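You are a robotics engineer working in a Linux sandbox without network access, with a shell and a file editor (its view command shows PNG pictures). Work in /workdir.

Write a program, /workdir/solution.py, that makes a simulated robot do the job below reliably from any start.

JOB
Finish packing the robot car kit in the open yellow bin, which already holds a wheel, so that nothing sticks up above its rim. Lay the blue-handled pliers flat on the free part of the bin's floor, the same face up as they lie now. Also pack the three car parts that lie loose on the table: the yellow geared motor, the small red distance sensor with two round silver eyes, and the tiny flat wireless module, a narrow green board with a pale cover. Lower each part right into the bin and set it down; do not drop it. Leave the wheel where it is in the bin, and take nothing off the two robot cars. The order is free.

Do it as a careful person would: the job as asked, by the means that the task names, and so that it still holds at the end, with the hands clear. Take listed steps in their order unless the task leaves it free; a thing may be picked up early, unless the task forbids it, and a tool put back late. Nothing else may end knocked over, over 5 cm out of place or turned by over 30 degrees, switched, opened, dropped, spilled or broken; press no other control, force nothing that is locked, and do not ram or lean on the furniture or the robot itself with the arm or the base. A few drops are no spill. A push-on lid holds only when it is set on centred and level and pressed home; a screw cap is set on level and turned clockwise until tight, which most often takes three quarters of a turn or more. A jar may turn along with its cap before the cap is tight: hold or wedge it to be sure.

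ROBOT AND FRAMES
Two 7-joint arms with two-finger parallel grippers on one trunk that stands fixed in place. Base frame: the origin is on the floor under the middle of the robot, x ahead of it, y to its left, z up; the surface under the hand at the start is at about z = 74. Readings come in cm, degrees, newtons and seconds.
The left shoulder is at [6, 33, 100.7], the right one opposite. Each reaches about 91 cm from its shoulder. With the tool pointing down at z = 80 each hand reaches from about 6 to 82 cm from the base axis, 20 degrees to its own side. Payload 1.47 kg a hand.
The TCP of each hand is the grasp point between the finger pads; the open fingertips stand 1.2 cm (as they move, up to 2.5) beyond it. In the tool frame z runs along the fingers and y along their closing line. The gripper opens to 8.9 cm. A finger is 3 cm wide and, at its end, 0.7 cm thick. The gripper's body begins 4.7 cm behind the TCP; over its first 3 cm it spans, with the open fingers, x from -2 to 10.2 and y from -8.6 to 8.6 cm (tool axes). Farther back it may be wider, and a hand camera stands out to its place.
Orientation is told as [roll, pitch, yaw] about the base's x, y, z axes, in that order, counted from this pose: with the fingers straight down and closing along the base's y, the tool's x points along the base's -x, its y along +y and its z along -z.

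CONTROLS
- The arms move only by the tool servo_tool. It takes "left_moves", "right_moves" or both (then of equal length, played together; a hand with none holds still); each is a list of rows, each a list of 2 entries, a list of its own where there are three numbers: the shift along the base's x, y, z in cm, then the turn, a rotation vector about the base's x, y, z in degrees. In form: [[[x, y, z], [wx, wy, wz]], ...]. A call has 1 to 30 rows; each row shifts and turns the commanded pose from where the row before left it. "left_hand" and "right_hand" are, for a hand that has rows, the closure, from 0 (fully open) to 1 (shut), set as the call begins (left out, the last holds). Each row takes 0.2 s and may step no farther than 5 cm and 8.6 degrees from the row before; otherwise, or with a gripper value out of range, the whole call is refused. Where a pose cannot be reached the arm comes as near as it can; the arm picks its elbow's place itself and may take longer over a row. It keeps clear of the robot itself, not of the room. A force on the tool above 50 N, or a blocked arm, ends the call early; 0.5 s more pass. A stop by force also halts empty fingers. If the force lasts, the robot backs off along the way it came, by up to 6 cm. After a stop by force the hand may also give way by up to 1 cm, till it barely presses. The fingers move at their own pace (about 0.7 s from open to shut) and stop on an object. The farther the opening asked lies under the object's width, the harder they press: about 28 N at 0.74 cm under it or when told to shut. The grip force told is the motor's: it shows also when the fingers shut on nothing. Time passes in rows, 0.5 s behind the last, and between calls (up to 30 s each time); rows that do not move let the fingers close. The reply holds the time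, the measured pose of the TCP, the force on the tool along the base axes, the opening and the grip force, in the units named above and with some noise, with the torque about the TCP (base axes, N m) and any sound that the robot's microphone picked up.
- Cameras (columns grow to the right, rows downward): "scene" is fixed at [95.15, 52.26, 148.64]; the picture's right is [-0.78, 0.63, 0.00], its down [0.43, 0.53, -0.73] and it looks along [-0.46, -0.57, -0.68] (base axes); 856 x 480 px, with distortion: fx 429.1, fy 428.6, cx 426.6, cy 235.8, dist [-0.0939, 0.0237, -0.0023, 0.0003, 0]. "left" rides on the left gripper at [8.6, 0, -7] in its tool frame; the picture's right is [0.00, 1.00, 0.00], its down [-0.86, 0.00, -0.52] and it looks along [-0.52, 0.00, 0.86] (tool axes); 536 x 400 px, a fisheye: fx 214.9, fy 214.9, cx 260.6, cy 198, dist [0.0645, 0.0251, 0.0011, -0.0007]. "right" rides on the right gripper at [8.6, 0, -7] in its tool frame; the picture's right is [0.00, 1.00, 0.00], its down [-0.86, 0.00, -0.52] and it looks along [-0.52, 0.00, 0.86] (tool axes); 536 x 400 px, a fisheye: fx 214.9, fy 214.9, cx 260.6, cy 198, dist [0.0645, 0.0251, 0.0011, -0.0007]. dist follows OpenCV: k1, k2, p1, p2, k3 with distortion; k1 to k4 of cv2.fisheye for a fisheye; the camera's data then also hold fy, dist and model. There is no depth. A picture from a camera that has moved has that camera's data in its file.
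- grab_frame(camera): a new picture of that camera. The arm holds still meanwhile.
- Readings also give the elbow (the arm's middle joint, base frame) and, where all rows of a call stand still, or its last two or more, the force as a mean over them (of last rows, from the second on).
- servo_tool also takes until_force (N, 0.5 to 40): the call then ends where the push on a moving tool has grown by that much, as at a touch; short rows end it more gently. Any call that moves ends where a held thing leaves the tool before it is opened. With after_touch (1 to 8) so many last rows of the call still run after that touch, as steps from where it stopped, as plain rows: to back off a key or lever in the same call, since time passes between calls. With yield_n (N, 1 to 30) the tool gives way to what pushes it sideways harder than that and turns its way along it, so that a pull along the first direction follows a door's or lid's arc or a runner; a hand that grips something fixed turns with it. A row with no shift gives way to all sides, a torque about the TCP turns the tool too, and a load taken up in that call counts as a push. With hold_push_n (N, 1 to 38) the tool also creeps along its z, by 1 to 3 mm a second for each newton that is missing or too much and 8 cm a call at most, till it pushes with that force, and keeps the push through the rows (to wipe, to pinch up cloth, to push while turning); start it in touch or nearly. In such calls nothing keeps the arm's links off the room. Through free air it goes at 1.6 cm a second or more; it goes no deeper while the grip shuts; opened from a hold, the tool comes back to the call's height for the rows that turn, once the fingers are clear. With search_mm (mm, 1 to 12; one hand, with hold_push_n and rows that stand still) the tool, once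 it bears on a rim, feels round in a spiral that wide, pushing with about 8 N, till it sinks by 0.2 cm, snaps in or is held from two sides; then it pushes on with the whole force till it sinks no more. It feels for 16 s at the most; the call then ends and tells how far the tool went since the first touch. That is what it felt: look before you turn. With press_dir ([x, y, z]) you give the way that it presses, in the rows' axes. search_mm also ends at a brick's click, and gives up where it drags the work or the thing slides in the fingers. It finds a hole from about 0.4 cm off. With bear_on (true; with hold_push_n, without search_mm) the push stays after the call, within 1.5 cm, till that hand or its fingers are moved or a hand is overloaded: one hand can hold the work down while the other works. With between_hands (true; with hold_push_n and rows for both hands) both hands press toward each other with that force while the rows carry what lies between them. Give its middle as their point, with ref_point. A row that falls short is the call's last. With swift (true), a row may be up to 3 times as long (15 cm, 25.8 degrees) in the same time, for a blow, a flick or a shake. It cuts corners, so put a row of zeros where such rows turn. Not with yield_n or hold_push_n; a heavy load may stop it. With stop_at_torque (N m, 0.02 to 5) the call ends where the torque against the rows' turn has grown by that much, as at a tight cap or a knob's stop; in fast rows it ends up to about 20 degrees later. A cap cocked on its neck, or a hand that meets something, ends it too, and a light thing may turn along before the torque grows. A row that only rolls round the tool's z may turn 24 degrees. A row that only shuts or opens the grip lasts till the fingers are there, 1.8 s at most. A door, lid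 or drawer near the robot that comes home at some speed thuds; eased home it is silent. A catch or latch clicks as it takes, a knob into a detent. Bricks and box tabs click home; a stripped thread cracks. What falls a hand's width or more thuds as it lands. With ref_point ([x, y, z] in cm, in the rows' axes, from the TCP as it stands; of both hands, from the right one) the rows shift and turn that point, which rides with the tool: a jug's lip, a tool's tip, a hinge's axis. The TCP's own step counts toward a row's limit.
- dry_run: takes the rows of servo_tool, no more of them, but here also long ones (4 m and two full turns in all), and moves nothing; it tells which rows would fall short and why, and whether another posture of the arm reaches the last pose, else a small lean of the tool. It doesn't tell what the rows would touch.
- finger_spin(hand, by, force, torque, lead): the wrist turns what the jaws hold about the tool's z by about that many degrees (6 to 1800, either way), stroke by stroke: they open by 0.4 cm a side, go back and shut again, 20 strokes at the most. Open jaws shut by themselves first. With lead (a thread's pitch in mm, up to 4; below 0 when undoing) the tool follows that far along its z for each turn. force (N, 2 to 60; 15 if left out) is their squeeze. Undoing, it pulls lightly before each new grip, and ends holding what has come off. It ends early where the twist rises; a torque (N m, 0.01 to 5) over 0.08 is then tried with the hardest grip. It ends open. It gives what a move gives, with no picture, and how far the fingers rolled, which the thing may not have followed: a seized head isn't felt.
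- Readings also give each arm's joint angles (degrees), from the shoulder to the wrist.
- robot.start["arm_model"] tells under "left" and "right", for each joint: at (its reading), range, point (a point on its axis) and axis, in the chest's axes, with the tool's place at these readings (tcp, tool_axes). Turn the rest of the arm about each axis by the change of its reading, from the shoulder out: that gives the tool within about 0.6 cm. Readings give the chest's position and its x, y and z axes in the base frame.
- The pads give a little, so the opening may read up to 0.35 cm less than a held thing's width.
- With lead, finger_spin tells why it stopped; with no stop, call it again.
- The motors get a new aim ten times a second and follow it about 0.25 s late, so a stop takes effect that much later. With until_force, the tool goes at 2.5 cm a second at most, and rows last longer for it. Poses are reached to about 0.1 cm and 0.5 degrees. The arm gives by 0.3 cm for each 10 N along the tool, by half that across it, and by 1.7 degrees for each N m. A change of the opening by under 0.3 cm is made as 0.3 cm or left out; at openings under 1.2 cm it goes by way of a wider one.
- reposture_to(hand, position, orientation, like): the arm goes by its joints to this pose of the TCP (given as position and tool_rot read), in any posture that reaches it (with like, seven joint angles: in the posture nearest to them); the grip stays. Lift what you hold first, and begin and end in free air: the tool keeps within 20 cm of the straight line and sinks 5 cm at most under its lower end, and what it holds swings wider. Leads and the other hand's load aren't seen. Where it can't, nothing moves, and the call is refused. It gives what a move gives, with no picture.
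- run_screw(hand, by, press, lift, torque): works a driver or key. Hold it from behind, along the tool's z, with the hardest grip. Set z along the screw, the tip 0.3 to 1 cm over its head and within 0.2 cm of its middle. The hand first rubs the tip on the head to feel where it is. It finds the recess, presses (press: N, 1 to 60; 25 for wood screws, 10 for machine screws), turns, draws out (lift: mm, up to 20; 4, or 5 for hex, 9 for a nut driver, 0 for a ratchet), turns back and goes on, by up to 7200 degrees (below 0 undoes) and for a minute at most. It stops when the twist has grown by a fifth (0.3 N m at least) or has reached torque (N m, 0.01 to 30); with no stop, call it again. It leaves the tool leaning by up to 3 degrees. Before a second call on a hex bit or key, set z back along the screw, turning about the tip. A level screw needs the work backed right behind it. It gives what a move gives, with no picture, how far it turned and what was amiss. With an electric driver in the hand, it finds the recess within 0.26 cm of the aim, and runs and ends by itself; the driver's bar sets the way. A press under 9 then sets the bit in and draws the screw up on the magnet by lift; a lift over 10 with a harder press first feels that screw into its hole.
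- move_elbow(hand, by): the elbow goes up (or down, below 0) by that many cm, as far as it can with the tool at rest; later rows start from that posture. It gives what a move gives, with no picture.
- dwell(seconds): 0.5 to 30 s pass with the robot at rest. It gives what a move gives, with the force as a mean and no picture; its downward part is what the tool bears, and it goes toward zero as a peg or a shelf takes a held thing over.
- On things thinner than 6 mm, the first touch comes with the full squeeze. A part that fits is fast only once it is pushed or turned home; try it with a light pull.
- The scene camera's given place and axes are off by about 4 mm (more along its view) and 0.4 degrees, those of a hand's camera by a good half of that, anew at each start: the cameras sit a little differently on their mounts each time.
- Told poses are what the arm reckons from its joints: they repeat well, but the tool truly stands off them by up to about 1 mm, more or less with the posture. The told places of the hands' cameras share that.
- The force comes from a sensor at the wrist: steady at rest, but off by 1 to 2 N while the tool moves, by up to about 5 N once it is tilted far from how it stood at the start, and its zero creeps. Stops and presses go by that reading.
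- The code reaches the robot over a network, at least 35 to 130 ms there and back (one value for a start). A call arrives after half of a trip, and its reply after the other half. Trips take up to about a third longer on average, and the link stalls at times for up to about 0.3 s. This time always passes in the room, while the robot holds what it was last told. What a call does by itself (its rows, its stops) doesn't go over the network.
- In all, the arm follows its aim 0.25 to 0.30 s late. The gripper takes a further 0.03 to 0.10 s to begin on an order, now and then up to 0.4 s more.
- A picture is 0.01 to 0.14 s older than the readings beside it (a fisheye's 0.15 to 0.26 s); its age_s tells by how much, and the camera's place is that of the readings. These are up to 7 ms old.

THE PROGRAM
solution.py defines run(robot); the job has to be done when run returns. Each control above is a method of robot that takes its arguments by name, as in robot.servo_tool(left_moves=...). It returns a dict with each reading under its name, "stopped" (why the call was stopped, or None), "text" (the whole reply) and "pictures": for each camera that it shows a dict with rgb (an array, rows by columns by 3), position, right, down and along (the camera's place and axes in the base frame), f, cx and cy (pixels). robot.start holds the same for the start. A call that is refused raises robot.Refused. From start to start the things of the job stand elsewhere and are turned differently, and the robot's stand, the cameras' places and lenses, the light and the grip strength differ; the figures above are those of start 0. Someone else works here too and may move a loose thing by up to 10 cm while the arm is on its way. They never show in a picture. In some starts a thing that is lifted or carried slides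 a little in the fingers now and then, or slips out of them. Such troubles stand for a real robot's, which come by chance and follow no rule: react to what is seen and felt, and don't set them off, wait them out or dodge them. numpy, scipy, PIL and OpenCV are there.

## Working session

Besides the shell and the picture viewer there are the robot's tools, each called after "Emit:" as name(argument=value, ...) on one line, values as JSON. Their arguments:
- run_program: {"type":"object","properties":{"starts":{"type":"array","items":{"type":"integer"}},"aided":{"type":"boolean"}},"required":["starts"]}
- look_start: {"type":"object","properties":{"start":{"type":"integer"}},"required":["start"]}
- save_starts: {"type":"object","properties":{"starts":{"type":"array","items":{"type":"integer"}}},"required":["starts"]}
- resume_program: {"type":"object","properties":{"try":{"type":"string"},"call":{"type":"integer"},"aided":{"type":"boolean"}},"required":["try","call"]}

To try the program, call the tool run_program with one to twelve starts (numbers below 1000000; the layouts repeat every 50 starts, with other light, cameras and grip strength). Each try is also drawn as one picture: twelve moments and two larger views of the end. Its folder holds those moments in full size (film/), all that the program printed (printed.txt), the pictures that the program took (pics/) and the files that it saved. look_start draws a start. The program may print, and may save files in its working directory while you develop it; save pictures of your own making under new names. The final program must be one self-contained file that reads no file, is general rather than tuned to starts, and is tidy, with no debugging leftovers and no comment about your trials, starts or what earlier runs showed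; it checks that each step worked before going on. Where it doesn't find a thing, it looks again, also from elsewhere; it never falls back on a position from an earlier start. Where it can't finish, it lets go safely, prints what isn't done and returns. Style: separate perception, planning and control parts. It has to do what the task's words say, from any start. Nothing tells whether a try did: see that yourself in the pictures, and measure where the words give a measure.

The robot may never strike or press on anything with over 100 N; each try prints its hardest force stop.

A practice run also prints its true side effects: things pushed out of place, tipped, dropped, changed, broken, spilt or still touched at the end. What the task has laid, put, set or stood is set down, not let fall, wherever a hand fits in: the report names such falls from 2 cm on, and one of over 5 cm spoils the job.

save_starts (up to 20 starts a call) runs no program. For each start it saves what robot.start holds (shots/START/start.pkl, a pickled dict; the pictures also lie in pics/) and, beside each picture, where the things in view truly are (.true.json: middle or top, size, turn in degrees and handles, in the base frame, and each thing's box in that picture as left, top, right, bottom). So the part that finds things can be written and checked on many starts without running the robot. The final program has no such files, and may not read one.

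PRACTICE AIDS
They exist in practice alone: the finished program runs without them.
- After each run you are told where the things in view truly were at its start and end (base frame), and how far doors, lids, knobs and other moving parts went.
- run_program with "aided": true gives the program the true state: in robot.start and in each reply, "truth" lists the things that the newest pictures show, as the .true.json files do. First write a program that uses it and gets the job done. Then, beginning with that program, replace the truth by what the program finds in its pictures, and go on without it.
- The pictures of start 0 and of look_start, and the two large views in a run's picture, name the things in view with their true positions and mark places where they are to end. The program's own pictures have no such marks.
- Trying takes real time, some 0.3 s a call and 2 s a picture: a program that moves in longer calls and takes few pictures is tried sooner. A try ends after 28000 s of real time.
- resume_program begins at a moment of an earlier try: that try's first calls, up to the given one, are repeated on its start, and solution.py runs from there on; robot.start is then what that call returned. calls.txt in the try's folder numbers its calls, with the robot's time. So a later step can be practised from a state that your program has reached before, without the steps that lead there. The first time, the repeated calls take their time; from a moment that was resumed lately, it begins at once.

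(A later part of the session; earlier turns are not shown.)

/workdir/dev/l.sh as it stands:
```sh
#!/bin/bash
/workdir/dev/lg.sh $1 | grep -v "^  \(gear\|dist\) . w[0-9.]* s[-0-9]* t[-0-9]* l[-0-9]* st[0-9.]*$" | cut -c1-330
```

Emit:
run_program(starts=[700004,81205,5508,440009,27010,913011,66613,300014,1216,58017,720019,4487], aided=true)

```text
start 700004: the program ran to its end; ended at 328 s after 141 calls; force stops 0; side effects: none; picture: runs/047_start700004/film.png
truly, at the start (base frame, cm): pliers middle [54.6, -6.4, 74.8], turned 82.0 degrees; parts bin top [41.0, 5.0, 74.4], turned 0.0 degrees; wireless module middle [74.0, 15.6, 74.3], turned 146.0 degrees; parts bin middle [41.0, 5.0, 80.2], turned 0.0 degrees; geared motor middle [35.6, -16.3, 75.1], turned -104.0 degrees; distance sensor middle [74.9, -9.8, 74.9], turned -147.0 degrees; spare wheel middle [44.4, 10.5, 75.6], turned -90.0 degrees; empty tape core middle [58.5, -20.5, 74.9], turned -90.0 degrees; marker pen middle [58.0, 21.0, 74.9], turned -70.0 degrees; insulating tape middle [64.0, -14.0, 74.9], turned -90.0 degrees
truly, at the end (base frame, cm): pliers middle [39.0, 3.2, 75.2], turned 85.0 degrees; parts bin top [41.0, 5.0, 74.4], turned 0.0 degrees; wireless module middle [44.5, -2.7, 74.7], turned 13.0 degrees; parts bin middle [41.0, 5.0, 80.2], turned 0.0 degrees; geared motor middle [44.4, 4.4, 75.5], turned 90.0 degrees; distance sensor middle [44.2, 0.6, 75.3], turned 176.0 degrees; kitchen scale tare button middle [37.4, 63.5, 75.9], slid to -0.0 (shut 0.0, open 0.2)
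truly, parts that move: kitchen scale tare button slides from 0 (shut) to 2 (open) mm: -0 at the start, -0 to -0 on the way, -0 at the end; tester plunger slides from 0 (shut) to 8 (open) mm: -0 at the start, -0 to -0 on the way, -0 at the end; test wheel turns from 0 (shut) to 360 (open) degrees: -0 at the start, -0 to -0 on the way, -0 at the end; voltage dial turns from 0 (shut) to 270 (open) degrees: 0 at the start, 0 to 0 on the way, 0 at the end; upload button slides from 0 (shut) to 1 (open) mm: -0 at the start, -0 to -0 on the way, -0 at the end; drive wheel turns from 0 (shut) to 360 (open) degrees: -0 at the start, -0 to -0 on the way, -0 at the end

start 81205: the program ran to its end; ended at 377 s after 160 calls; force stops 0; side effects: none; picture: runs/047_start81205/film.png
truly, at the start (base frame, cm): pliers middle [63.9, 10.1, 74.8], turned -14.0 degrees; parts bin top [46.0, 10.0, 74.4], turned 0.0 degrees; wireless module middle [81.8, 17.3, 74.3], turned 130.0 degrees; parts bin middle [46.0, 10.0, 80.2], turned 0.0 degrees; geared motor middle [47.2, -36.6, 75.1], turned -145.0 degrees; distance sensor middle [79.6, 1.6, 74.9], turned -83.0 degrees; spare wheel middle [49.4, 15.5, 75.6], turned -90.0 degrees
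truly, at the end (base frame, cm): pliers middle [42.6, 8.3, 75.2], turned -83.0 degrees; parts bin top [46.0, 10.0, 74.4], turned 0.0 degrees; wireless module middle [49.2, 1.9, 74.7], turned 158.0 degrees; parts bin middle [46.0, 10.0, 80.2], turned 0.0 degrees; geared motor middle [49.4, 9.1, 75.5], turned 138.0 degrees; distance sensor middle [49.3, 3.4, 75.5], turned -45.0 degrees
truly, parts that move: kitchen scale tare button slides from 0 (shut) to 2 (open) mm: -0 at the start, -0 to -0 on the way, -0 at the end; tester plunger slides from 0 (shut) to 8 (open) mm: -0 at the start, -0 to -0 on the way, -0 at the end; test wheel turns from 0 (shut) to 360 (open) degrees: -0 at the start, -0 to -0 on the way, -0 at the end; voltage dial turns from 0 (shut) to 270 (open) degrees: 0 at the start, 0 to 0 on the way, 0 at the end; supply switch turns from -12 (shut) to 12 (open) degrees: -12 at the start, -12 to -12 on the way, -12 at the end; upload button slides from 0 (shut) to 1 (open) mm: -0 at the start, -0 to -0 on the way, -0 at the end; caster wheel turns from 0 (shut) to 360 (open) degrees: 2.8 at the start, 2.8 to 2.8 on the way, 2.8 at the end; drive wheel turns from 0 (shut) to 360 (open) degrees: -0 at the start, -0 to -0 on the way, -0 at the end

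start 5508: the program ran to its end; ended at 364 s after 158 calls; force stops 0; side effects: none; picture: runs/047_start5508/film.png
truly, at the start (base frame, cm): pliers middle [53.6, 3.9, 74.8], turned 77.0 degrees; parts bin top [41.0, 10.0, 74.4], turned 0.0 degrees; wireless module middle [70.5, 23.1, 74.3], turned 168.0 degrees; parts bin middle [41.0, 10.0, 80.2], turned 0.0 degrees; geared motor middle [61.8, -1.8, 75.1], turned 124.0 degrees; distance sensor middle [72.5, 3.9, 74.9], turned 110.0 degrees; spare wheel middle [44.4, 15.5, 75.6], turned -90.0 degrees; empty tape core middle [58.5, -15.5, 74.9], turned -90.0 degrees; insulating tape middle [64.0, -9.0, 74.9], turned -90.0 degrees; tester plunger middle [62.5, -22.3, 75.9], slid to -0.0 (shut 0.0, open 0.8); marker pen middle [58.0, 26.0, 74.9], turned -70.0 degrees
truly, at the end (base frame, cm): pliers middle [38.0, 8.8, 75.2], turned 94.0 degrees; parts bin top [41.0, 10.0, 74.4], turned 0.0 degrees; wireless module middle [44.4, 1.8, 74.7], turned -160.0 degrees; parts bin middle [41.0, 10.0, 80.2], turned 0.0 degrees; geared motor middle [43.8, 9.2, 75.5], turned -89.0 degrees; distance sensor middle [44.2, 5.5, 75.3], turned 176.0 degrees; kitchen scale tare button middle [37.4, 68.5, 75.9], slid to -0.0 (shut 0.0, open 0.2); sponge middle [48.5, -64.0, 75.6]
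truly, parts that move: tester plunger slides from 0 (shut) to 8 (open) mm: -0 at the start, -0 to -0 on the way, -0 at the end; kitchen scale tare button slides from 0 (shut) to 2 (open) mm: -0 at the start, -0 to -0 on the way, -0 at the end; test wheel turns from 0 (shut) to 360 (open) degrees: -0 at the start, -0 to -0 on the way, -0 at the end; voltage dial turns from 0 (shut) to 270 (open) degrees: 0 at the start, 0 to 0 on the way, 0 at the end; supply switch turns from -12 (shut) to 12 (open) degrees: -12 at the start, -12 to -12 on the way, -12 at the end; upload button slides from 0 (shut) to 1 (open) mm: -0 at the start, -0 to -0 on the way, -0 at the end; drive wheel turns from 0 (shut) to 360 (open) degrees: -0 at the start, -0 to -0 on the way, -0 at the end

start 440009: the program ran to its end; ended at 376 s after 166 calls; force stops 0; side effects: none; picture: runs/047_start440009/film.png
truly, at the start (base frame, cm): pliers middle [70.7, 4.1, 74.8], turned 36.0 degrees; parts bin top [46.0, 10.0, 74.4], turned 0.0 degrees; wireless module middle [75.8, 33.9, 74.3], turned -152.0 degrees; parts bin middle [46.0, 10.0, 80.2], turned 0.0 degrees; geared motor middle [47.5, -33.5, 75.1], turned 21.0 degrees; distance sensor middle [79.9, -15.3, 74.9], turned 96.0 degrees; spare wheel middle [49.4, 15.5, 75.6], turned -90.0 degrees
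truly, at the end (base frame, cm): pliers middle [42.4, 8.4, 75.2], turned -85.0 degrees; parts bin top [46.0, 10.0, 74.4], turned 0.0 degrees; wireless module middle [49.3, 2.3, 74.7], turned 15.0 degrees; parts bin middle [46.0, 10.0, 80.2], turned 0.0 degrees; geared motor middle [49.3, 9.6, 75.5], turned 81.0 degrees; distance sensor middle [49.3, 5.6, 75.3], turned 177.0 degrees; kitchen scale tare button middle [42.4, 68.5, 75.9], slid to -0.0 (shut 0.0, open 0.2)
truly, parts that move: kitchen scale tare button slides from 0 (shut) to 2 (open) mm: -0 at the start, -0 to -0 on the way, -0 at the end; tester plunger slides from 0 (shut) to 8 (open) mm: -0 at the start, -0 to -0 on the way, -0 at the end; test wheel turns from 0 (shut) to 360 (open) degrees: -0 at the start, -0 to -0 on the way, -0 at the end; voltage dial turns from 0 (shut) to 270 (open) degrees: 0 at the start, 0 to 0 on the way, 0 at the end; supply switch turns from -12 (shut) to 12 (open) degrees: -12 at the start, -12 to -12 on the way, -12 at the end; upload button slides from 0 (shut) to 1 (open) mm: -0 at the start, -0 to -0 on the way, -0 at the end; drive wheel turns from 0 (shut) to 360 (open) degrees: -0 at the start, -0 to -0 on the way, -0 at the end; run button slides from 0 (shut) to 2 (open) mm: -0 at the start, -0 to -0 on the way, -0 at the end

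start 27010: the program ran to its end; ended at 387 s after 160 calls; force stops 0; side effects: none; picture: runs/047_start27010/film.png
truly, at the start (base frame, cm): pliers middle [63.6, 8.6, 74.8], turned -1.0 degrees; parts bin top [41.0, 10.0, 74.4], turned 0.0 degrees; wireless module middle [71.7, 35.2, 74.3], turned 126.0 degrees; parts bin middle [41.0, 10.0, 80.2], turned 0.0 degrees; geared motor middle [35.9, -11.8, 75.1], turned -144.0 degrees; distance sensor middle [72.7, -11.4, 74.9], turned 26.0 degrees; empty tape core middle [58.5, -15.5, 74.9], turned -90.0 degrees; insulating tape middle [64.0, -9.0, 74.9], turned -90.0 degrees; tester plunger middle [62.5, -22.3, 75.9], slid to -0.0 (shut 0.0, open 0.8); spare wheel middle [44.4, 15.5, 75.6], turned -90.0 degrees; battery tester middle [62.5, -26.5, 75.3], turned -90.0 degrees; jumper wire middle [87.1, -12.5, 86.1]
truly, at the end (base frame, cm): pliers middle [37.1, 8.4, 75.2], turned -85.0 degrees; parts bin top [41.0, 10.0, 74.4], turned 0.0 degrees; wireless module middle [44.3, 1.9, 74.7], turned 20.0 degrees; parts bin middle [41.0, 10.0, 80.2], turned 0.0 degrees; geared motor middle [44.2, 9.2, 75.5], turned 90.0 degrees; distance sensor middle [44.4, 5.3, 75.3], turned 177.0 degrees; kitchen scale tare button middle [37.4, 68.5, 75.9], slid to -0.0 (shut 0.0, open 0.2); sponge middle [48.5, -64.0, 75.6]
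truly, parts that move: tester plunger slides from 0 (shut) to 8 (open) mm: -0 at the start, -0 to -0 on the way, -0 at the end; kitchen scale tare button slides from 0 (shut) to 2 (open) mm: -0 at the start, -0 to -0 on the way, -0 at the end; test wheel turns from 0 (shut) to 360 (open) degrees: -0 at the start, -0 to -0 on the way, -0 at the end; voltage dial turns from 0 (shut) to 270 (open) degrees: 0 at the start, 0 to 0 on the way, 0 at the end; supply switch turns from -12 (shut) to 12 (open) degrees: -12 at the start, -12 to -12 on the way, -12 at the end; upload button slides from 0 (shut) to 1 (open) mm: -0 at the start, -0 to -0 on the way, -0 at the end; drive wheel turns from 0 (shut) to 360 (open) degrees: -0 at the start, -0 to -0 on the way, -0 at the end

start 913011: the program ran to its end; ended at 389 s after 169 calls; force stops 0; side effects: none; picture: runs/047_start913011/film.png
truly, at the start (base frame, cm): pliers middle [57.6, 4.5, 74.8], turned -90.0 degrees; parts bin top [46.0, 15.0, 74.4], turned 0.0 degrees; wireless module middle [75.4, 42.1, 74.3], turned 22.0 degrees; parts bin middle [46.0, 15.0, 80.2], turned 0.0 degrees; geared motor middle [43.4, -8.5, 75.1], turned -55.0 degrees; distance sensor middle [77.1, 6.2, 74.9], turned -91.0 degrees; spare wheel middle [49.4, 20.5, 75.6], turned -90.0 degrees; marker pen middle [63.0, 31.0, 74.9], turned -70.0 degrees
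truly, at the end (base frame, cm): pliers middle [42.5, 13.1, 75.2], turned -85.0 degrees; parts bin top [46.0, 15.0, 74.4], turned 0.0 degrees; wireless module middle [49.7, 7.0, 74.7], turned 10.0 degrees; parts bin middle [46.0, 15.0, 80.2], turned 0.0 degrees; geared motor middle [49.4, 13.7, 75.5], turned 138.0 degrees; distance sensor middle [49.8, 7.7, 75.6], turned -7.0 degrees
truly, parts that move: tester plunger slides from 0 (shut) to 8 (open) mm: -0 at the start, -0 to -0 on the way, -0 at the end; test wheel turns from 0 (shut) to 360 (open) degrees: -0 at the start, -0 to -0 on the way, -0 at the end; voltage dial turns from 0 (shut) to 270 (open) degrees: 0 at the start, 0 to 0 on the way, 0 at the end; supply switch turns from -12 (shut) to 12 (open) degrees: -12 at the start, -12 to -12 on the way, -12 at the end; upload button slides from 0 (shut) to 1 (open) mm: -0 at the start, -0 to -0 on the way, -0 at the end; drive wheel turns from 0 (shut) to 360 (open) degrees: -0 at the start, -0 to -0 on the way, -0 at the end

start 66613: the program ran to its end; ended at 329 s after 140 calls; force stops 0; side effects: none; picture: runs/047_start66613/film.png
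truly, at the start (base frame, cm): pliers middle [59.5, 9.4, 74.8], turned -91.0 degrees; parts bin top [46.0, 10.0, 74.4], turned 0.0 degrees; wireless module middle [83.0, 15.4, 74.3], turned 6.0 degrees; parts bin middle [46.0, 10.0, 80.2], turned 0.0 degrees; geared motor middle [69.5, 1.2, 75.1], turned -174.0 degrees; distance sensor middle [76.1, 20.9, 74.9], turned 134.0 degrees; spare wheel middle [49.4, 15.5, 75.6], turned -90.0 degrees; empty tape core middle [63.5, -15.5, 74.9], turned -90.0 degrees; marker pen middle [63.0, 26.0, 74.9], turned -70.0 degrees
truly, at the end (base frame, cm): pliers middle [42.1, 8.4, 75.2], turned -86.0 degrees; parts bin top [46.0, 10.0, 74.4], turned 0.0 degrees; wireless module middle [48.6, 2.2, 74.7], turned 67.0 degrees; parts bin middle [46.0, 10.0, 80.2], turned 0.0 degrees; geared motor middle [49.0, 9.2, 75.5], turned 90.0 degrees; distance sensor middle [48.6, 5.0, 75.3], turned -5.0 degrees; kitchen scale tare button middle [42.4, 68.5, 75.9], slid to -0.0 (shut 0.0, open 0.2)
truly, parts that move: kitchen scale tare button slides from 0 (shut) to 2 (open) mm: -0 at the start, -0 to -0 on the way, -0 at the end; tester plunger slides from 0 (shut) to 8 (open) mm: -0 at the start, -0 to -0 on the way, -0 at the end; test wheel turns from 0 (shut) to 360 (open) degrees: -0 at the start, -0 to -0 on the way, -0 at the end; voltage dial turns from 0 (shut) to 270 (open) degrees: 0 at the start, 0 to 0 on the way, 0 at the end; supply switch turns from -12 (shut) to 12 (open) degrees: -12 at the start, -12 to -12 on the way, -12 at the end; caster wheel turns from 0 (shut) to 360 (open) degrees: 2.8 at the start, 2.8 to 2.8 on the way, 2.8 at the end; drive wheel turns from 0 (shut) to 360 (open) degrees: -0 at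 the start, -0 to -0 on the way, -0 at the end; upload button slides from 0 (shut) to 1 (open) mm: -0 at the start, -0 to -0 on the way, -0 at the end

start 300014: the program ran to its end; ended at 381 s after 158 calls; force stops 0; side effects: none; picture: runs/047_start300014/film.png
truly, at the start (base frame, cm): pliers middle [60.4, 6.3, 74.8], turned 102.0 degrees; parts bin top [46.0, 10.0, 74.4], turned 0.0 degrees; wireless module middle [79.3, 6.7, 74.3], turned -118.0 degrees; parts bin middle [46.0, 10.0, 80.2], turned 0.0 degrees; geared motor middle [57.5, -26.0, 75.1], turned -161.0 degrees; distance sensor middle [78.4, -21.3, 74.9], turned -119.0 degrees; spare wheel middle [49.4, 15.5, 75.6], turned -90.0 degrees
truly, at the end (base frame, cm): pliers middle [43.8, 8.2, 75.2], turned 84.0 degrees; parts bin top [46.0, 10.0, 74.4], turned 0.0 degrees; wireless module middle [48.9, 2.4, 74.7], turned 164.0 degrees; parts bin middle [46.0, 10.0, 80.2], turned 0.0 degrees; geared motor middle [49.1, 9.3, 75.5], turned -90.0 degrees; distance sensor middle [48.6, 5.1, 75.3], turned 165.0 degrees; kitchen scale tare button middle [42.4, 68.5, 75.9], slid to -0.0 (shut 0.0, open 0.2)
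truly, parts that move: kitchen scale tare button slides from 0 (shut) to 2 (open) mm: -0 at the start, -0 to -0 on the way, -0 at the end; tester plunger slides from 0 (shut) to 8 (open) mm: -0 at the start, -0 to -0 on the way, -0 at the end; test wheel turns from 0 (shut) to 360 (open) degrees: -0 at the start, -0 to -0 on the way, -0 at the end; voltage dial turns from 0 (shut) to 270 (open) degrees: 0 at the start, 0 to 0 on the way, 0 at the end; supply switch turns from -12 (shut) to 12 (open) degrees: -12 at the start, -12 to -12 on the way, -12 at the end; caster wheel turns from 0 (shut) to 360 (open) degrees: 2.8 at the start, 2.8 to 2.8 on the way, 2.8 at the end; drive wheel turns from 0 (shut) to 360 (open) degrees: -0 at the start, -0 to -0 on the way, -0 at the end

start 1216: the program ran to its end; ended at 552 s after 229 calls; force stops 0; side effects: none; picture: runs/047_start1216/film.png
truly, at the start (base frame, cm): pliers middle [66.1, 10.3, 74.8], turned -95.0 degrees; parts bin top [41.0, 5.0, 74.4], turned 0.0 degrees; wireless module middle [74.7, -2.2, 74.3], turned -111.0 degrees; parts bin middle [41.0, 5.0, 80.2], turned 0.0 degrees; geared motor middle [36.8, -13.2, 75.1], turned 4.0 degrees; distance sensor middle [78.5, 3.7, 74.9], turned 88.0 degrees; spare wheel middle [44.4, 10.5, 75.6], turned -90.0 degrees
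truly, at the end (base frame, cm): pliers middle [37.4, 3.4, 75.2], turned -85.0 degrees; parts bin top [41.0, 5.1, 74.4], turned 0.0 degrees; wireless module middle [44.5, -2.7, 74.7], turned -166.0 degrees; parts bin middle [41.0, 5.1, 80.2], turned 0.0 degrees; geared motor middle [44.2, 4.4, 75.5], turned -135.0 degrees; distance sensor middle [42.9, 0.9, 75.3], turned -63.0 degrees
truly, parts that move: kitchen scale tare button slides from 0 (shut) to 2 (open) mm: -0 at the start, -0 to -0 on the way, -0 at the end; tester plunger slides from 0 (shut) to 8 (open) mm: -0 at the start, -0 to -0 on the way, -0 at the end; test wheel turns from 0 (shut) to 360 (open) degrees: -0 at the start, -0 to -0 on the way, -0 at the end; voltage dial turns from 0 (shut) to 270 (open) degrees: 0 at the start, 0 to 0 on the way, 0 at the end; drive wheel turns from 0 (shut) to 360 (open) degrees: -0 at the start, -0 to -0 on the way, -0 at the end; upload button slides from 0 (shut) to 1 (open) mm: -0 at the start, -0 to -0 on the way, -0 at the end

start 58017: the program ran to its end; ended at 394 s after 161 calls; force stops 0; side effects: none; picture: runs/047_start58017/film.png
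truly, at the start (base frame, cm): pliers middle [70.7, 17.8, 74.8], turned -90.0 degrees; parts bin top [46.0, 15.0, 74.4], turned 0.0 degrees; wireless module middle [82.1, 12.3, 74.3], turned -88.0 degrees; parts bin middle [46.0, 15.0, 80.2], turned 0.0 degrees; geared motor middle [42.4, -2.2, 75.1], turned -125.0 degrees; distance sensor middle [77.1, 16.7, 74.9], turned 76.0 degrees; empty tape core middle [63.5, -10.5, 74.9], turned -90.0 degrees; tester plunger middle [67.5, -17.3, 75.9], slid to -0.0 (shut 0.0, open 0.8)
truly, at the end (base frame, cm): pliers middle [43.9, 14.3, 75.2], turned 84.0 degrees; parts bin top [46.0, 15.0, 74.4], turned 0.0 degrees; wireless module middle [48.1, 8.6, 74.7], turned -113.0 degrees; parts bin middle [46.0, 15.0, 80.2], turned 0.0 degrees; geared motor middle [49.4, 14.4, 75.5], turned 90.0 degrees; distance sensor middle [48.5, 10.5, 75.5], turned -3.0 degrees
truly, parts that move: tester plunger slides from 0 (shut) to 8 (open) mm: -0 at the start, -0 to -0 on the way, -0 at the end; test wheel turns from 0 (shut) to 360 (open) degrees: -0 at the start, -0 to -0 on the way, -0 at the end; voltage dial turns from 0 (shut) to 270 (open) degrees: 0 at the start, 0 to 0 on the way, 0 at the end; supply switch turns from -12 (shut) to 12 (open) degrees: -12 at the start, -12 to -12 on the way, -12 at the end; drive wheel turns from 0 (shut) to 360 (open) degrees: -0 at the start, -0 to -0 on the way, -0 at the end; upload button slides from 0 (shut) to 1 (open) mm: -0 at the start, -0 to -0 on the way, -0 at the end

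start 720019: the program ran to its end; ended at 338 s after 142 calls; force stops 0; side effects: none; picture: runs/047_start720019/film.png
truly, at the start (base frame, cm): pliers middle [58.5, 0.3, 74.8], turned 157.0 degrees; parts bin top [41.0, 5.0, 74.4], turned 0.0 degrees; wireless module middle [71.8, 23.2, 74.3], turned -71.0 degrees; parts bin middle [41.0, 5.0, 80.2], turned 0.0 degrees; geared motor middle [41.4, -40.2, 75.1], turned -106.0 degrees; distance sensor middle [73.5, -6.4, 74.9], turned 36.0 degrees; spare wheel middle [44.4, 10.5, 75.6], turned -90.0 degrees
truly, at the end (base frame, cm): pliers middle [38.9, 3.4, 75.2], turned 84.0 degrees; parts bin top [41.0, 5.0, 74.4], turned 0.0 degrees; wireless module middle [44.2, -3.2, 74.7], turned 21.0 degrees; parts bin middle [41.0, 5.0, 80.2], turned 0.0 degrees; geared motor middle [44.2, 4.4, 75.5], turned 90.0 degrees; distance sensor middle [44.3, 0.5, 75.3], turned -3.0 degrees; kitchen scale tare button middle [37.4, 63.5, 75.9], slid to -0.0 (shut 0.0, open 0.2)
truly, parts that move: kitchen scale tare button slides from 0 (shut) to 2 (open) mm: -0 at the start, -0 to -0 on the way, -0 at the end; tester plunger slides from 0 (shut) to 8 (open) mm: -0 at the start, -0 to -0 on the way, -0 at the end; test wheel turns from 0 (shut) to 360 (open) degrees: -0 at the start, -0 to -0 on the way, -0 at the end; voltage dial turns from 0 (shut) to 270 (open) degrees: 0 at the start, 0 to 0 on the way, 0 at the end; upload button slides from 0 (shut) to 1 (open) mm: -0 at the start, -0 to -0 on the way, -0 at the end; drive wheel turns from 0 (shut) to 360 (open) degrees: -0 at the start, -0 to -0 on the way, -0 at the end; caster fork turns from 0 (shut) to 360 (open) degrees: 0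 at the start, 0 to 0 on the way, 0 at the end

start 4487: the program ran to its end; ended at 885 s after 457 calls; force stops 0; side effects: a cell was pushed out of place; a nine volt was pushed out of place; computer was pushed out of place; picture: runs/047_start4487/film.png
truly, at the start (base frame, cm): pliers middle [55.9, 9.6, 74.8], turned -85.0 degrees; parts bin top [31.0, -5.0, 74.4], turned 0.0 degrees; wireless module middle [84.8, 4.0, 74.3], turned 28.0 degrees; parts bin middle [31.0, -5.0, 80.2], turned 0.0 degrees; geared motor middle [45.8, -22.5, 75.1], turned -58.0 degrees; distance sensor middle [64.9, -23.4, 74.9], turned 157.0 degrees; spare wheel middle [34.4, 0.5, 75.6], turned -90.0 degrees; marker pen middle [48.0, 11.0, 74.9], turned -70.0 degrees; empty tape core middle [48.5, -30.5, 74.9], turned -90.0 degrees; cross screwdriver middle [47.5, 28.0, 75.5], turned -78.0 degrees; insulating tape middle [54.0, -24.0, 74.9], turned -90.0 degrees; tester plunger middle [52.5, -37.3, 75.9], slid to -0.0 (shut 0.0, open 0.8); battery tester middle [52.5, -41.5, 75.3], turned -90.0 degrees
truly, at the end (base frame, cm): pliers middle [27.4, -6.3, 75.2], turned -85.0 degrees; parts bin top [31.0, -5.0, 74.4], turned 0.0 degrees; wireless module middle [33.3, -12.7, 74.7], turned -42.0 degrees; parts bin middle [31.0, -5.0, 80.2], turned 0.0 degrees; geared motor middle [34.0, -5.6, 75.5], turned -91.0 degrees; distance sensor middle [33.4, -9.6, 75.3], turned -3.0 degrees; kitchen scale tare button middle [27.4, 53.5, 75.9], slid to -0.0 (shut 0.0, open 0.2); kitchen scale middle [36.0, 59.0, 74.9], turned -90.0 degrees; rechargeable battery middle [50.5, -54.6, 75.1], turned 0.0 degrees; tester plunger middle [52.5, -37.3, 75.9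], slid to -0.0 (shut 0.0, open 0.8); cross screwdriver middle [47.5, 28.0, 75.5], turned -78.0 degrees; alkaline battery middle [53.0, 45.5, 75.1], turned -12.0 degrees; battery tester middle [52.5, -41.5, 75.3], turned -90.0 degrees; grey recycling tray middle [52.5, 44.0, 75.1], turned -90.0 degrees; empty tape core middle [48.5, -30.5, 74.9], turned -90.0 degrees; rechargeable battery middle [51.1, -57.3, 75.1], turned 0.0 degrees
truly, parts that move: tester plunger slides from 0 (shut) to 8 (open) mm: -0 at the start, -0 to -0 on the way, -0 at the end; kitchen scale tare button slides from 0 (shut) to 2 (open) mm: -0 at the start, -0 to -0 on the way, -0 at the end; test wheel turns from 0 (shut) to 360 (open) degrees: -0 at the start, -0 to -0 on the way, -0 at the end; upload button slides from 0 (shut) to 1 (open) mm: -0 at the start, -0 to -0 on the way, -0 at the end; drive wheel turns from 0 (shut) to 360 (open) degrees: -0 at the start, -0 to -0 on the way, -0 at the end; caster wheel turns from 0 (shut) to 360 (open) degrees: 7.4 at the start, 7.4 to 727.9 on the way, 727.9 at the end; caster fork turns from 0 (shut) to 360 (open) degrees: 16.5 at the start, 16.5 to 334.3 on the way, 333.7 at the end
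```

```bash
cd /workdir; dev/l.sh 047 2>&1 | head -150
```

```text
== 047_start1216 [552|229]
  wire r w1.6 s0 t10 l0 st0.68 c#18:0.87 <the fingers closed to 0.0 cm in pinch @66> search #19-21 0.74 [65.74 -4.39]
  wire r w1.6 s0 t0 l0 st0.02 c#22:0.84 low-0.16 ok:True
  plie l w1.44 s0 t10 l0 st0.08 c#25:0.92 low-0.11 ok:True
  gear r w1.83 s0 t20 l-10 st0.91 c#28:0.77 low0.09 ok:True
  dist l w4.5 s0 t-20 l0 st0.82 FETCH c#37:0.88 low-0.01 search #38-40 0.75 [66.1   5.12]
  dist l w1.6 s0 t0 l0 st0.00 c#41:0.76 !! load corrected by [-0.92 -0.19  0.05] 3.4150945850063763e-06 low-0.13 ok:True !! Everything is packed.
== 047_start27010 [387|160]
  wire l w1.6 s0 t10 l0 st0.85 c#18:0.84 low-0.22 ok:True
  plie l w1.44 s0 t10 l0 st0.08 c#21:0.93 low-0.11 ok:True
  gear r w1.83 s0 t0 l0 st0.05 c#24:0.80 low-0.04 ok:True
  dist r w1.6 s0 t0 l0 st0.20 c#27:0.79 low-0.29 ok:True !! Everything is packed.
== 047_start300014 [381|158]
  wire r w1.6 s0 t40 l0 st1.28 c#18:0.86 low-0.06 ok:True
  plie r w1.44 s0 t10 l0 st0.16 c#21:0.90 low-0.08 ok:True
  gear r w1.83 s0 t10 l-10 st0.92 c#24:0.81 low-0.04 ok:True
  dist r w1.6 s0 t10 l0 st0.10 c#27:0.82 low-0.14 ok:True !! Everything is packed.
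== 047_start440009 [376|166]
  wire l w1.6 s0 t0 l0 st0.15 c#12:0.69 low-0.15 ok:True
  plie l w1.44 s0 t10 l0 st0.08 c#15:0.93 low-0.07 ok:True
  gear r w1.83 s0 t0 l0 st0.00 c#18:0.83 <the fingers closed to 0.0 cm in pinch @100> search #19-21 0.79 [ 49.  -41.5]
  gear r w1.83 s0 t10 l0 st0.08 c#22:0.81 low-0.02 ok:True
  dist r w1.6 s0 t0 l-10 st1.11 c#25:0.85 low-0.38 ok:True !! Everything is packed.
== 047_start4487 [884|457]
  dist r w1.6 s0 t-10 l0 st0.56 search #12-30 0.68 [85.17  3.73]
  plie l w1.44 s0 t10 l0 st0.08 c#38:0.93 low0.01 !! LAID READY 1 48 -25 0.00 [65.78  8.19] search #47-49 0.93 [66.01  8.19] c#50:0.93 !! RAKE r u-6 tilt 34 Pull [-25, 18, 13, 17, 6] from [85.2  3.7] to [68.9 11.3] HELD(#51 w 1.36 err [ 0.42 -0.61  1.37] -2 tilt 21/19) !! car moved max 0.2 end 5.7 low0.46 search #53-55 0.73 [76.
  wire r w1.6 s-15 t55 l0 st6.42 c#68:0.77 low-0.43 ok:True search #71-73 0.80 [66.13 -9.58]
  plie r w1.44 s0 t10 l0 st0.08 c#74:0.81 low-0.08 ok:True
  gear r w1.83 s0 t0 l0 st0.43 c#77:0.81 low0.20 ok:True
  dist r w1.6 s0 t-10 l0 st0.33 c#80:0.78 HELD(#81 w 1.36 err [ 0.5  -0.12 -0.14] -1 tilt 16/16) low-0.28 ok:True !! Everything is packed.
== 047_start5508 [364|158]
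  wire l w1.6 s0 t10 l0 st0.08 c#12:0.90 low-0.13 ok:True
  plie l w1.44 s0 t30 l10 st1.68 c#21:0.84 low-0.35 ok:True
  gear l w1.83 s0 t10 l0 st0.91 c#24:0.76 low-0.03 ok:True
  dist l w1.6 s0 t10 l0 st0.08 c#27:0.86 low-0.17 ok:True !! Everything is packed.
== 047_start58017 [394|161]
  wire l w3.8 s0 t30 l0 st1.52 c#18:0.89 low-0.07 ok:True
  plie l w1.44 s0 t10 l0 st0.08 c#21:0.92 low-0.07 ok:True
  gear l w1.83 s0 t10 l10 st0.44 c#24:0.83 low-0.20 ok:True
  dist l w1.6 s0 t0 l10 st0.33 c#27:0.87 low-0.27 ok:True !! Everything is packed.
== 047_start66613 [329|140]
  wire l w1.6 s0 t-30 l0 st0.72 c#12:0.83 low-0.30 ok:True
  plie l w1.44 s0 t10 l0 st0.20 c#15:0.92 low-0.11 ok:True
  gear l w1.83 s0 t0 l0 st0.00 c#18:0.78 low-0.06 ok:True
  dist l w1.6 s0 t0 l0 st0.00 c#21:0.82 low-0.24 ok:True !! Everything is packed.
== 047_start700004 [328|141]
  wire l w1.6 s0 t0 l0 st0.00 c#12:0.66 low-0.06 ok:True
  plie l w1.44 s0 t-10 l0 st0.33 c#15:0.92 low0.02 ok:True
  gear r w1.83 s0 t0 l0 st0.02 c#18:0.77 low-0.00 ok:True
  dist r w1.6 s0 t10 l0 st0.38 c#21:0.86 low-0.18 ok:True !! Everything is packed.
== 047_start720019 [338|142]
  wire l w1.6 s0 t10 l0 st0.24 c#12:0.88 low-0.21 ok:True
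  plie l w1.44 s0 t10 l0 st0.08 c#15:0.89 low-0.07 ok:True
  gear r w1.83 s0 t0 l-10 st0.33 c#18:0.79 low-0.12 ok:True
  dist r w1.6 s0 t10 l0 st0.08 c#21:0.86 low-0.14 ok:True !! Everything is packed.
== 047_start81205 [377|160]
  wire l w1.6 s0 t30 l0 st1.53 c#18:0.87 low-0.11 ok:True
  plie l w1.44 s0 t0 l0 st0.00 c#21:0.92 low-0.06 ok:True
  gear r w1.83 s0 t20 l0 st0.32 c#24:0.85 low-0.03 ok:True
  dist l w1.6 s0 t10 l-20 st0.75 c#27:0.82 low0.02 ok:True !! Everything is packed.
== 047_start913011 [388|169]
  wire l w1.6 s0 t10 l0 st0.94 c#15:0.84 low-0.17 ok:True
  plie l w1.44 s0 t10 l0 st1.34 c#24:0.89 low-0.08 ok:True
  gear l w1.83 s0 t20 l0 st0.32 c#27:0.88 low-0.01 ok:True
  dist l w1.6 s0 t10 l-10 st0.41 c#30:0.83 low-0.06 ok:True !! Everything is packed.
```

```bash
cd /workdir; cat runs/047_start4487/log.txt | cut -c1-260 | head -220
```

```text
[ 43|38] survey [31.03 -4.98] -0.1 true [31.0, -5.0] 0.0 wheel [3.5 5.5] wire - | plie 0.91 [56.83  9.55] | gear 0.74 [ 45.83 -22.45] | dist 0.87 [ 64.86 -23.39]
[ 43|38] plan geared right site [0.5  0.   1.83] flip -1 skew 0 tilt 0 lean 0 play 1.0 strain 0.43 cost 1.21 lvl 0.4 -> [ 2.5  -0.75] [180.   0.  -5.]
[ 43|38] plan distan right site [0.  0.  1.6] flip 1 skew 0 tilt -10 lean 0 play 1.0 strain 0.56 cost 1.62 lvl 0.4 -> [ 2.75 -4.  ] [180.   0.   5.]
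[175|112] search #12-30 0.68 [85.17  3.73]
[243|140] plan pliers left site [-2.    1.92  1.44] flip 1 skew 0 tilt 10 lean 0 play 0.6 strain 0.08 cost 1.49 lvl 0.4 -> [-1.    0.75] [90. 10. 10.]
[290|147] close_in #38 0.93 err [ 0.11 -0.08  0.  ] -1 tilt 1/0
[302|153] pinch w 1.55 held [1.97 1.71 2.44]
[309|154] carry w 1.52 q [ 23.  35.  -6.  97.  24.  41. -29.] elbow z 122
[316|157] lower True early 0.01 at [33.66 16.3   2.97] [151.  11.  10.] F [-0.3 -0.2 -2. ] w 1.52
[319|159] put_on_table 
[319|159] !! LAID READY 1 48 -25 0.00 [65.78  8.19]
[395|201] search #47-49 0.93 [66.01  8.19]
[421|207] close_in #50 0.93 err [ 0.08 -0.01  0.  ] 0 tilt 1/0
[434|213] pinch w 1.40 held [ 2.61 -1.99  5.99]
[434|213] !! RAKE r u-6 tilt 34 Pull [-25, 18, 13, 17, 6] from [85.2  3.7] to [68.9 11.3]
[440|214] carry w 1.36 q [ 49.  45.  -2.  85. -50.  39. 117.] elbow z 118
[441|216]   held #51 w 1.36 err [ 0.42 -0.61  1.37] -2 tilt 21/19
[441|216] measure_load err [ 0.42 -0.34  1.37] -2 tilt 21/19
[498|277] pushes [0.  0.  0.  0.  0.  0.  0.  0.  0.  0.  0.  0.  0.  0.  0.  0.  0.  0.  0.  0.  0.  0.  0.  0.  0.  0.  0.1 0.2]
[498|278] !! car moved max 0.2 end 5.7
[499|280]   held #52 w 1.36 err [0.16 0.11 0.36] 2 tilt 3/15
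[506|281] carry w 1.36 q [ 45.  26. -16. 120. -94.  27. 146.] elbow z 125
[513|284] lower True early 0.46 at [28.13 -4.59  2.99] [145.  47. -15.] F [ 0.2 -0.8 -2.2] w 1.36
[516|286] put_on_table 
[516|286] let_go 
[533|297] search #53-55 0.73 [76.51  7.48]
[623|345] plan wirele right site [-1.15  0.    1.6 ] flip 1 skew -15 tilt 55 lean 0 play 0.5 strain 6.42 cost 8.42 lvl 0.4 -> [ 2.   -6.75] [130.  35.   5.]
[644|352] close_in #68 0.77 err [ 0.32  0.13 -0.05] -2 tilt 2/0
[659|358] pinch w 1.61 held [-0.72 -0.    3.37]
[664|359] carry w 1.61 q [ 55. -10.   3. 137. -32.  73. 124.] elbow z 131
[665|361]   held #69 w 1.61 err [ 0.23 -0.26 -0.23] -1 tilt 19/20
[665|361] measure_bin [31.1  -5.05] -0.0 true [31.0, -5.0] 0.0
[680|365] lower True early -0.43 at [ 2.   -6.75  4.48] [130.  35.   5.] F [-0.2 -0.2  0.9] w 1.61
[693|372] confirm #70 True err [ 0.03  0.14 -0.05] 0 tilt 0/0 at [ 2.23 -7.5   0.65] bin [31.1  -5.05] -0.0 true [31.0, -5.0] 0.0
[703|381] search #71-73 0.80 [66.13 -9.58]
[703|381] plan pliers right site [-2.    1.92  1.44] flip 1 skew 0 tilt 10 lean 0 play 0.6 strain 0.08 cost 1.48 lvl 0.4 -> [-1.    0.75] [90. 10. 10.]
[717|386] close_in #74 0.81 err [0.51 0.18 0.  ] -8 tilt 1/0
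[730|392] pinch w 1.61 held [2.03 1.7  2.4 ]
[735|393] carry w 1.61 q [ 45.  -4.   5. 127.   1.  70. 140.] elbow z 130
[736|395]   held #75 w 1.61 err [-0.12 -0.4  -0.06] -1 tilt 10/10
[736|395] measure_bin [31.   -4.98] -0.1 true [31.0, -5.0] 0.0
[750|399] lower True early -0.08 at [-0.75  0.75  3.39] [90. 10. 10.] F [ 0.5 -0.1 -0.8] w 1.61
[763|406] confirm #76 True err [ 0.18 -0.14  0.  ] -0 tilt 1/0 at [-2.64 -1.39  1.2 ] bin [31.   -4.98] -0.1 true [31.0, -5.0] 0.0
[763|406] plan geared right site [0.5  0.   1.83] flip 1 skew 0 tilt 0 lean 0 play 1.0 strain 0.43 cost 1.84 lvl 0.4 -> [ 3.5  -0.75] [180.   5.   0.]
[778|411] close_in #77 0.81 err [0.11 0.2  0.  ] -1 tilt 0/0
[790|417] pinch w 1.83 held [-0.54 -0.    1.52]
[794|418] carry w 1.83 q [ 22. -14.  23. 141.   3.  49.  42.] elbow z 130
[795|420]   held #78 w 1.83 err [0.09 0.01 0.08] 0 tilt 5/5
[795|420] measure_bin [31.01 -4.99] 0.1 true [31.0, -5.0] 0.0
[810|424] lower True early 0.20 at [ 3.5  -0.75  3.09] [-180.    5.    0.] F [-0.1  0.   1.3] w 1.83
[820|431] confirm #79 True err [0.   0.18 0.  ] 1 tilt 0/0 at [ 2.99 -0.53  1.5 ] bin [31.01 -4.99] 0.1 true [31.0, -5.0] 0.0
[820|431] plan distan right site [0.  0.  1.6] flip 1 skew 0 tilt -10 lean 0 play 1.0 strain 0.33 cost 1.36 lvl 0.4 -> [ 2.   -4.75] [180.  -5.  15.]
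[834|436] close_in #80 0.78 err [-0.43  0.04  0.  ] 2 tilt 17/17
[846|442] pinch w 1.36 held [0.22 0.   2.12]
[853|443] carry w 1.36 q [ 23.  -8.  21. 131.  -5.  70.  46.] elbow z 130
[854|445]   held #81 w 1.36 err [ 0.5  -0.12 -0.14] -1 tilt 16/16
[854|445] measure_bin [30.97 -4.99] -0.2 true [31.0, -5.0] 0.0
[871|449] lower True early -0.28 at [ 2.5  -3.75  4.  ] [180.   0.  15.] F [0.3 0.1 1. ] w 1.36
[881|456] confirm #82 True err [0.14 0.1  0.  ] 2 tilt 17/17 at [ 2.58 -4.49  1.3 ] bin [30.97 -4.99] -0.2 true [31.0, -5.0] 0.0
[884|457] !! Everything is packed.
```

```bash
cd /workdir; ls runs/047_start4487 | head -100; cat runs/047_start4487/calls.txt | sed -n 1,400p | cut -c1-200 | grep -n "" | sed -n 95,200p
```

```text
calls.txt
film
film.png
log.txt
pics
printed.txt
solution.py
v000.pkl
v001.pkl
v002.pkl
v003.pkl
v004.pkl
v005.pkl
v006.pkl
v007.pkl
v008.pkl
v009.pkl
v010.pkl
v011.pkl
v012.pkl
v013.pkl
v014.pkl
v015.pkl
v016.pkl
v017.pkl
v018.pkl
v019.pkl
v020.pkl
v021.pkl
v022.pkl
v023.pkl
v024.pkl
v025.pkl
v026.pkl
v027.pkl
v028.pkl
v029.pkl
v030.pkl
v031.pkl
v032.pkl
v033.pkl
v034.pkl
v035.pkl
v036.pkl
v037.pkl
v038.pkl
v039.pkl
v040.pkl
v041.pkl
v042.pkl
v043.pkl
v044.pkl
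v045.pkl
v046.pkl
v047.pkl
v048.pkl
v049.pkl
v050.pkl
v051.pkl
v052.pkl
v053.pkl
v054.pkl
v055.pkl
v056.pkl
v057.pkl
v058.pkl
v059.pkl
v060.pkl
v061.pkl
v062.pkl
v063.pkl
v064.pkl
v065.pkl
v066.pkl
v067.pkl
v068.pkl
v069.pkl
v070.pkl
v071.pkl
v072.pkl
v073.pkl
v074.pkl
v075.pkl
v076.pkl
v077.pkl
v078.pkl
v079.pkl
v080.pkl
v081.pkl
v082.pkl
95:95 145.2 s grab_frame
96:96 148.7 s servo_tool
97:97 149.9 s reposture_to
98:98 152.0 s servo_tool
99:99 153.1 s dwell
100:100 153.2 s grab_frame
101:101 157.2 s servo_tool
102:102 159.8 s reposture_to
103:103 161.4 s servo_tool
104:104 163.9 s reposture_to
105:105 165.9 s servo_tool
106:106 167.0 s dwell
107:107 167.1 s grab_frame
108:108 171.1 s servo_tool
109:109 172.4 s reposture_to
110:110 174.2 s servo_tool
111:111 175.3 s dwell
112:112 175.5 s grab_frame
113:113 198.0 s servo_tool
114:114 199.7 s servo_tool
115:115 202.1 s reposture_to
116:116 203.2 s dwell
117:117 203.3 s grab_frame
118:118 204.5 s reposture_to
119:119 205.6 s dwell
120:120 205.7 s grab_frame
121:121 207.2 s reposture_to
122:122 208.3 s dwell
123:123 208.4 s grab_frame
124:124 218.0 s reposture_to
125:125 219.0 s dwell
126:126 219.1 s grab_frame
127:127 220.5 s reposture_to
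128:128 221.8 s dwell
129:129 221.8 s grab_frame
130:130 232.1 s servo_tool
131:131 233.5 s reposture_to
132:132 235.1 s servo_tool
133:133 236.2 s dwell
134:134 236.2 s grab_frame
135:135 239.4 s servo_tool
136:136 240.5 s reposture_to
137:137 241.9 s servo_tool
138:138 243.0 s dwell
139:139 243.1 s grab_frame
140:140 258.5 s grab_frame
141:141 281.3 s servo_tool
142:142 283.8 s reposture_to
143:143 285.1 s servo_tool
144:144 287.3 s reposture_to
145:145 289.1 s servo_tool
146:146 290.2 s dwell
147:147 290.3 s grab_frame
148:148 292.0 s servo_tool
149:149 295.7 s servo_tool
150:150 298.3 s servo_tool
151:151 299.1 s servo_tool
152:152 300.3 s servo_tool
153:153 302.4 s servo_tool
154:154 308.7 s servo_tool
155:155 310.6 s servo_tool
156:156 314.8 s servo_tool
157:157 316.2 s dwell
158:158 317.4 s servo_tool
159:159 318.9 s servo_tool
160:160 326.4 s servo_tool
161:161 327.8 s servo_tool
162:162 329.5 s reposture_to
163:163 330.6 s dwell
164:164 330.6 s grab_frame
165:165 331.9 s reposture_to
166:166 333.0 s dwell
167:167 333.1 s grab_frame
168:168 334.6 s reposture_to
169:169 335.7 s dwell
170:170 335.8 s grab_frame
171:171 342.4 s reposture_to
172:172 343.5 s dwell
173:173 343.6 s grab_frame
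174:174 345.6 s reposture_to
175:175 346.7 s dwell
176:176 346.8 s grab_frame
177:177 349.3 s reposture_to
178:178 350.4 s dwell
179:179 350.5 s grab_frame
180:180 358.6 s servo_tool
181:181 361.2 s reposture_to
182:182 363.0 s servo_tool
183:183 364.1 s dwell
184:184 364.2 s grab_frame
185:185 367.7 s servo_tool
186:186 368.9 s reposture_to
187:187 370.4 s servo_tool
188:188 371.4 s dwell
189:189 371.5 s grab_frame
190:190 382.9 s grab_frame
191:191 384.9 s servo_tool
192:192 386.9 s servo_tool
193:193 388.3 s reposture_to
194:194 389.4 s dwell
195:195 389.5 s grab_frame
196:196 391.6 s reposture_to
197:197 392.7 s dwell
198:198 392.8 s grab_frame
199:199 394.2 s reposture_to
200:200 395.3 s dwell
```

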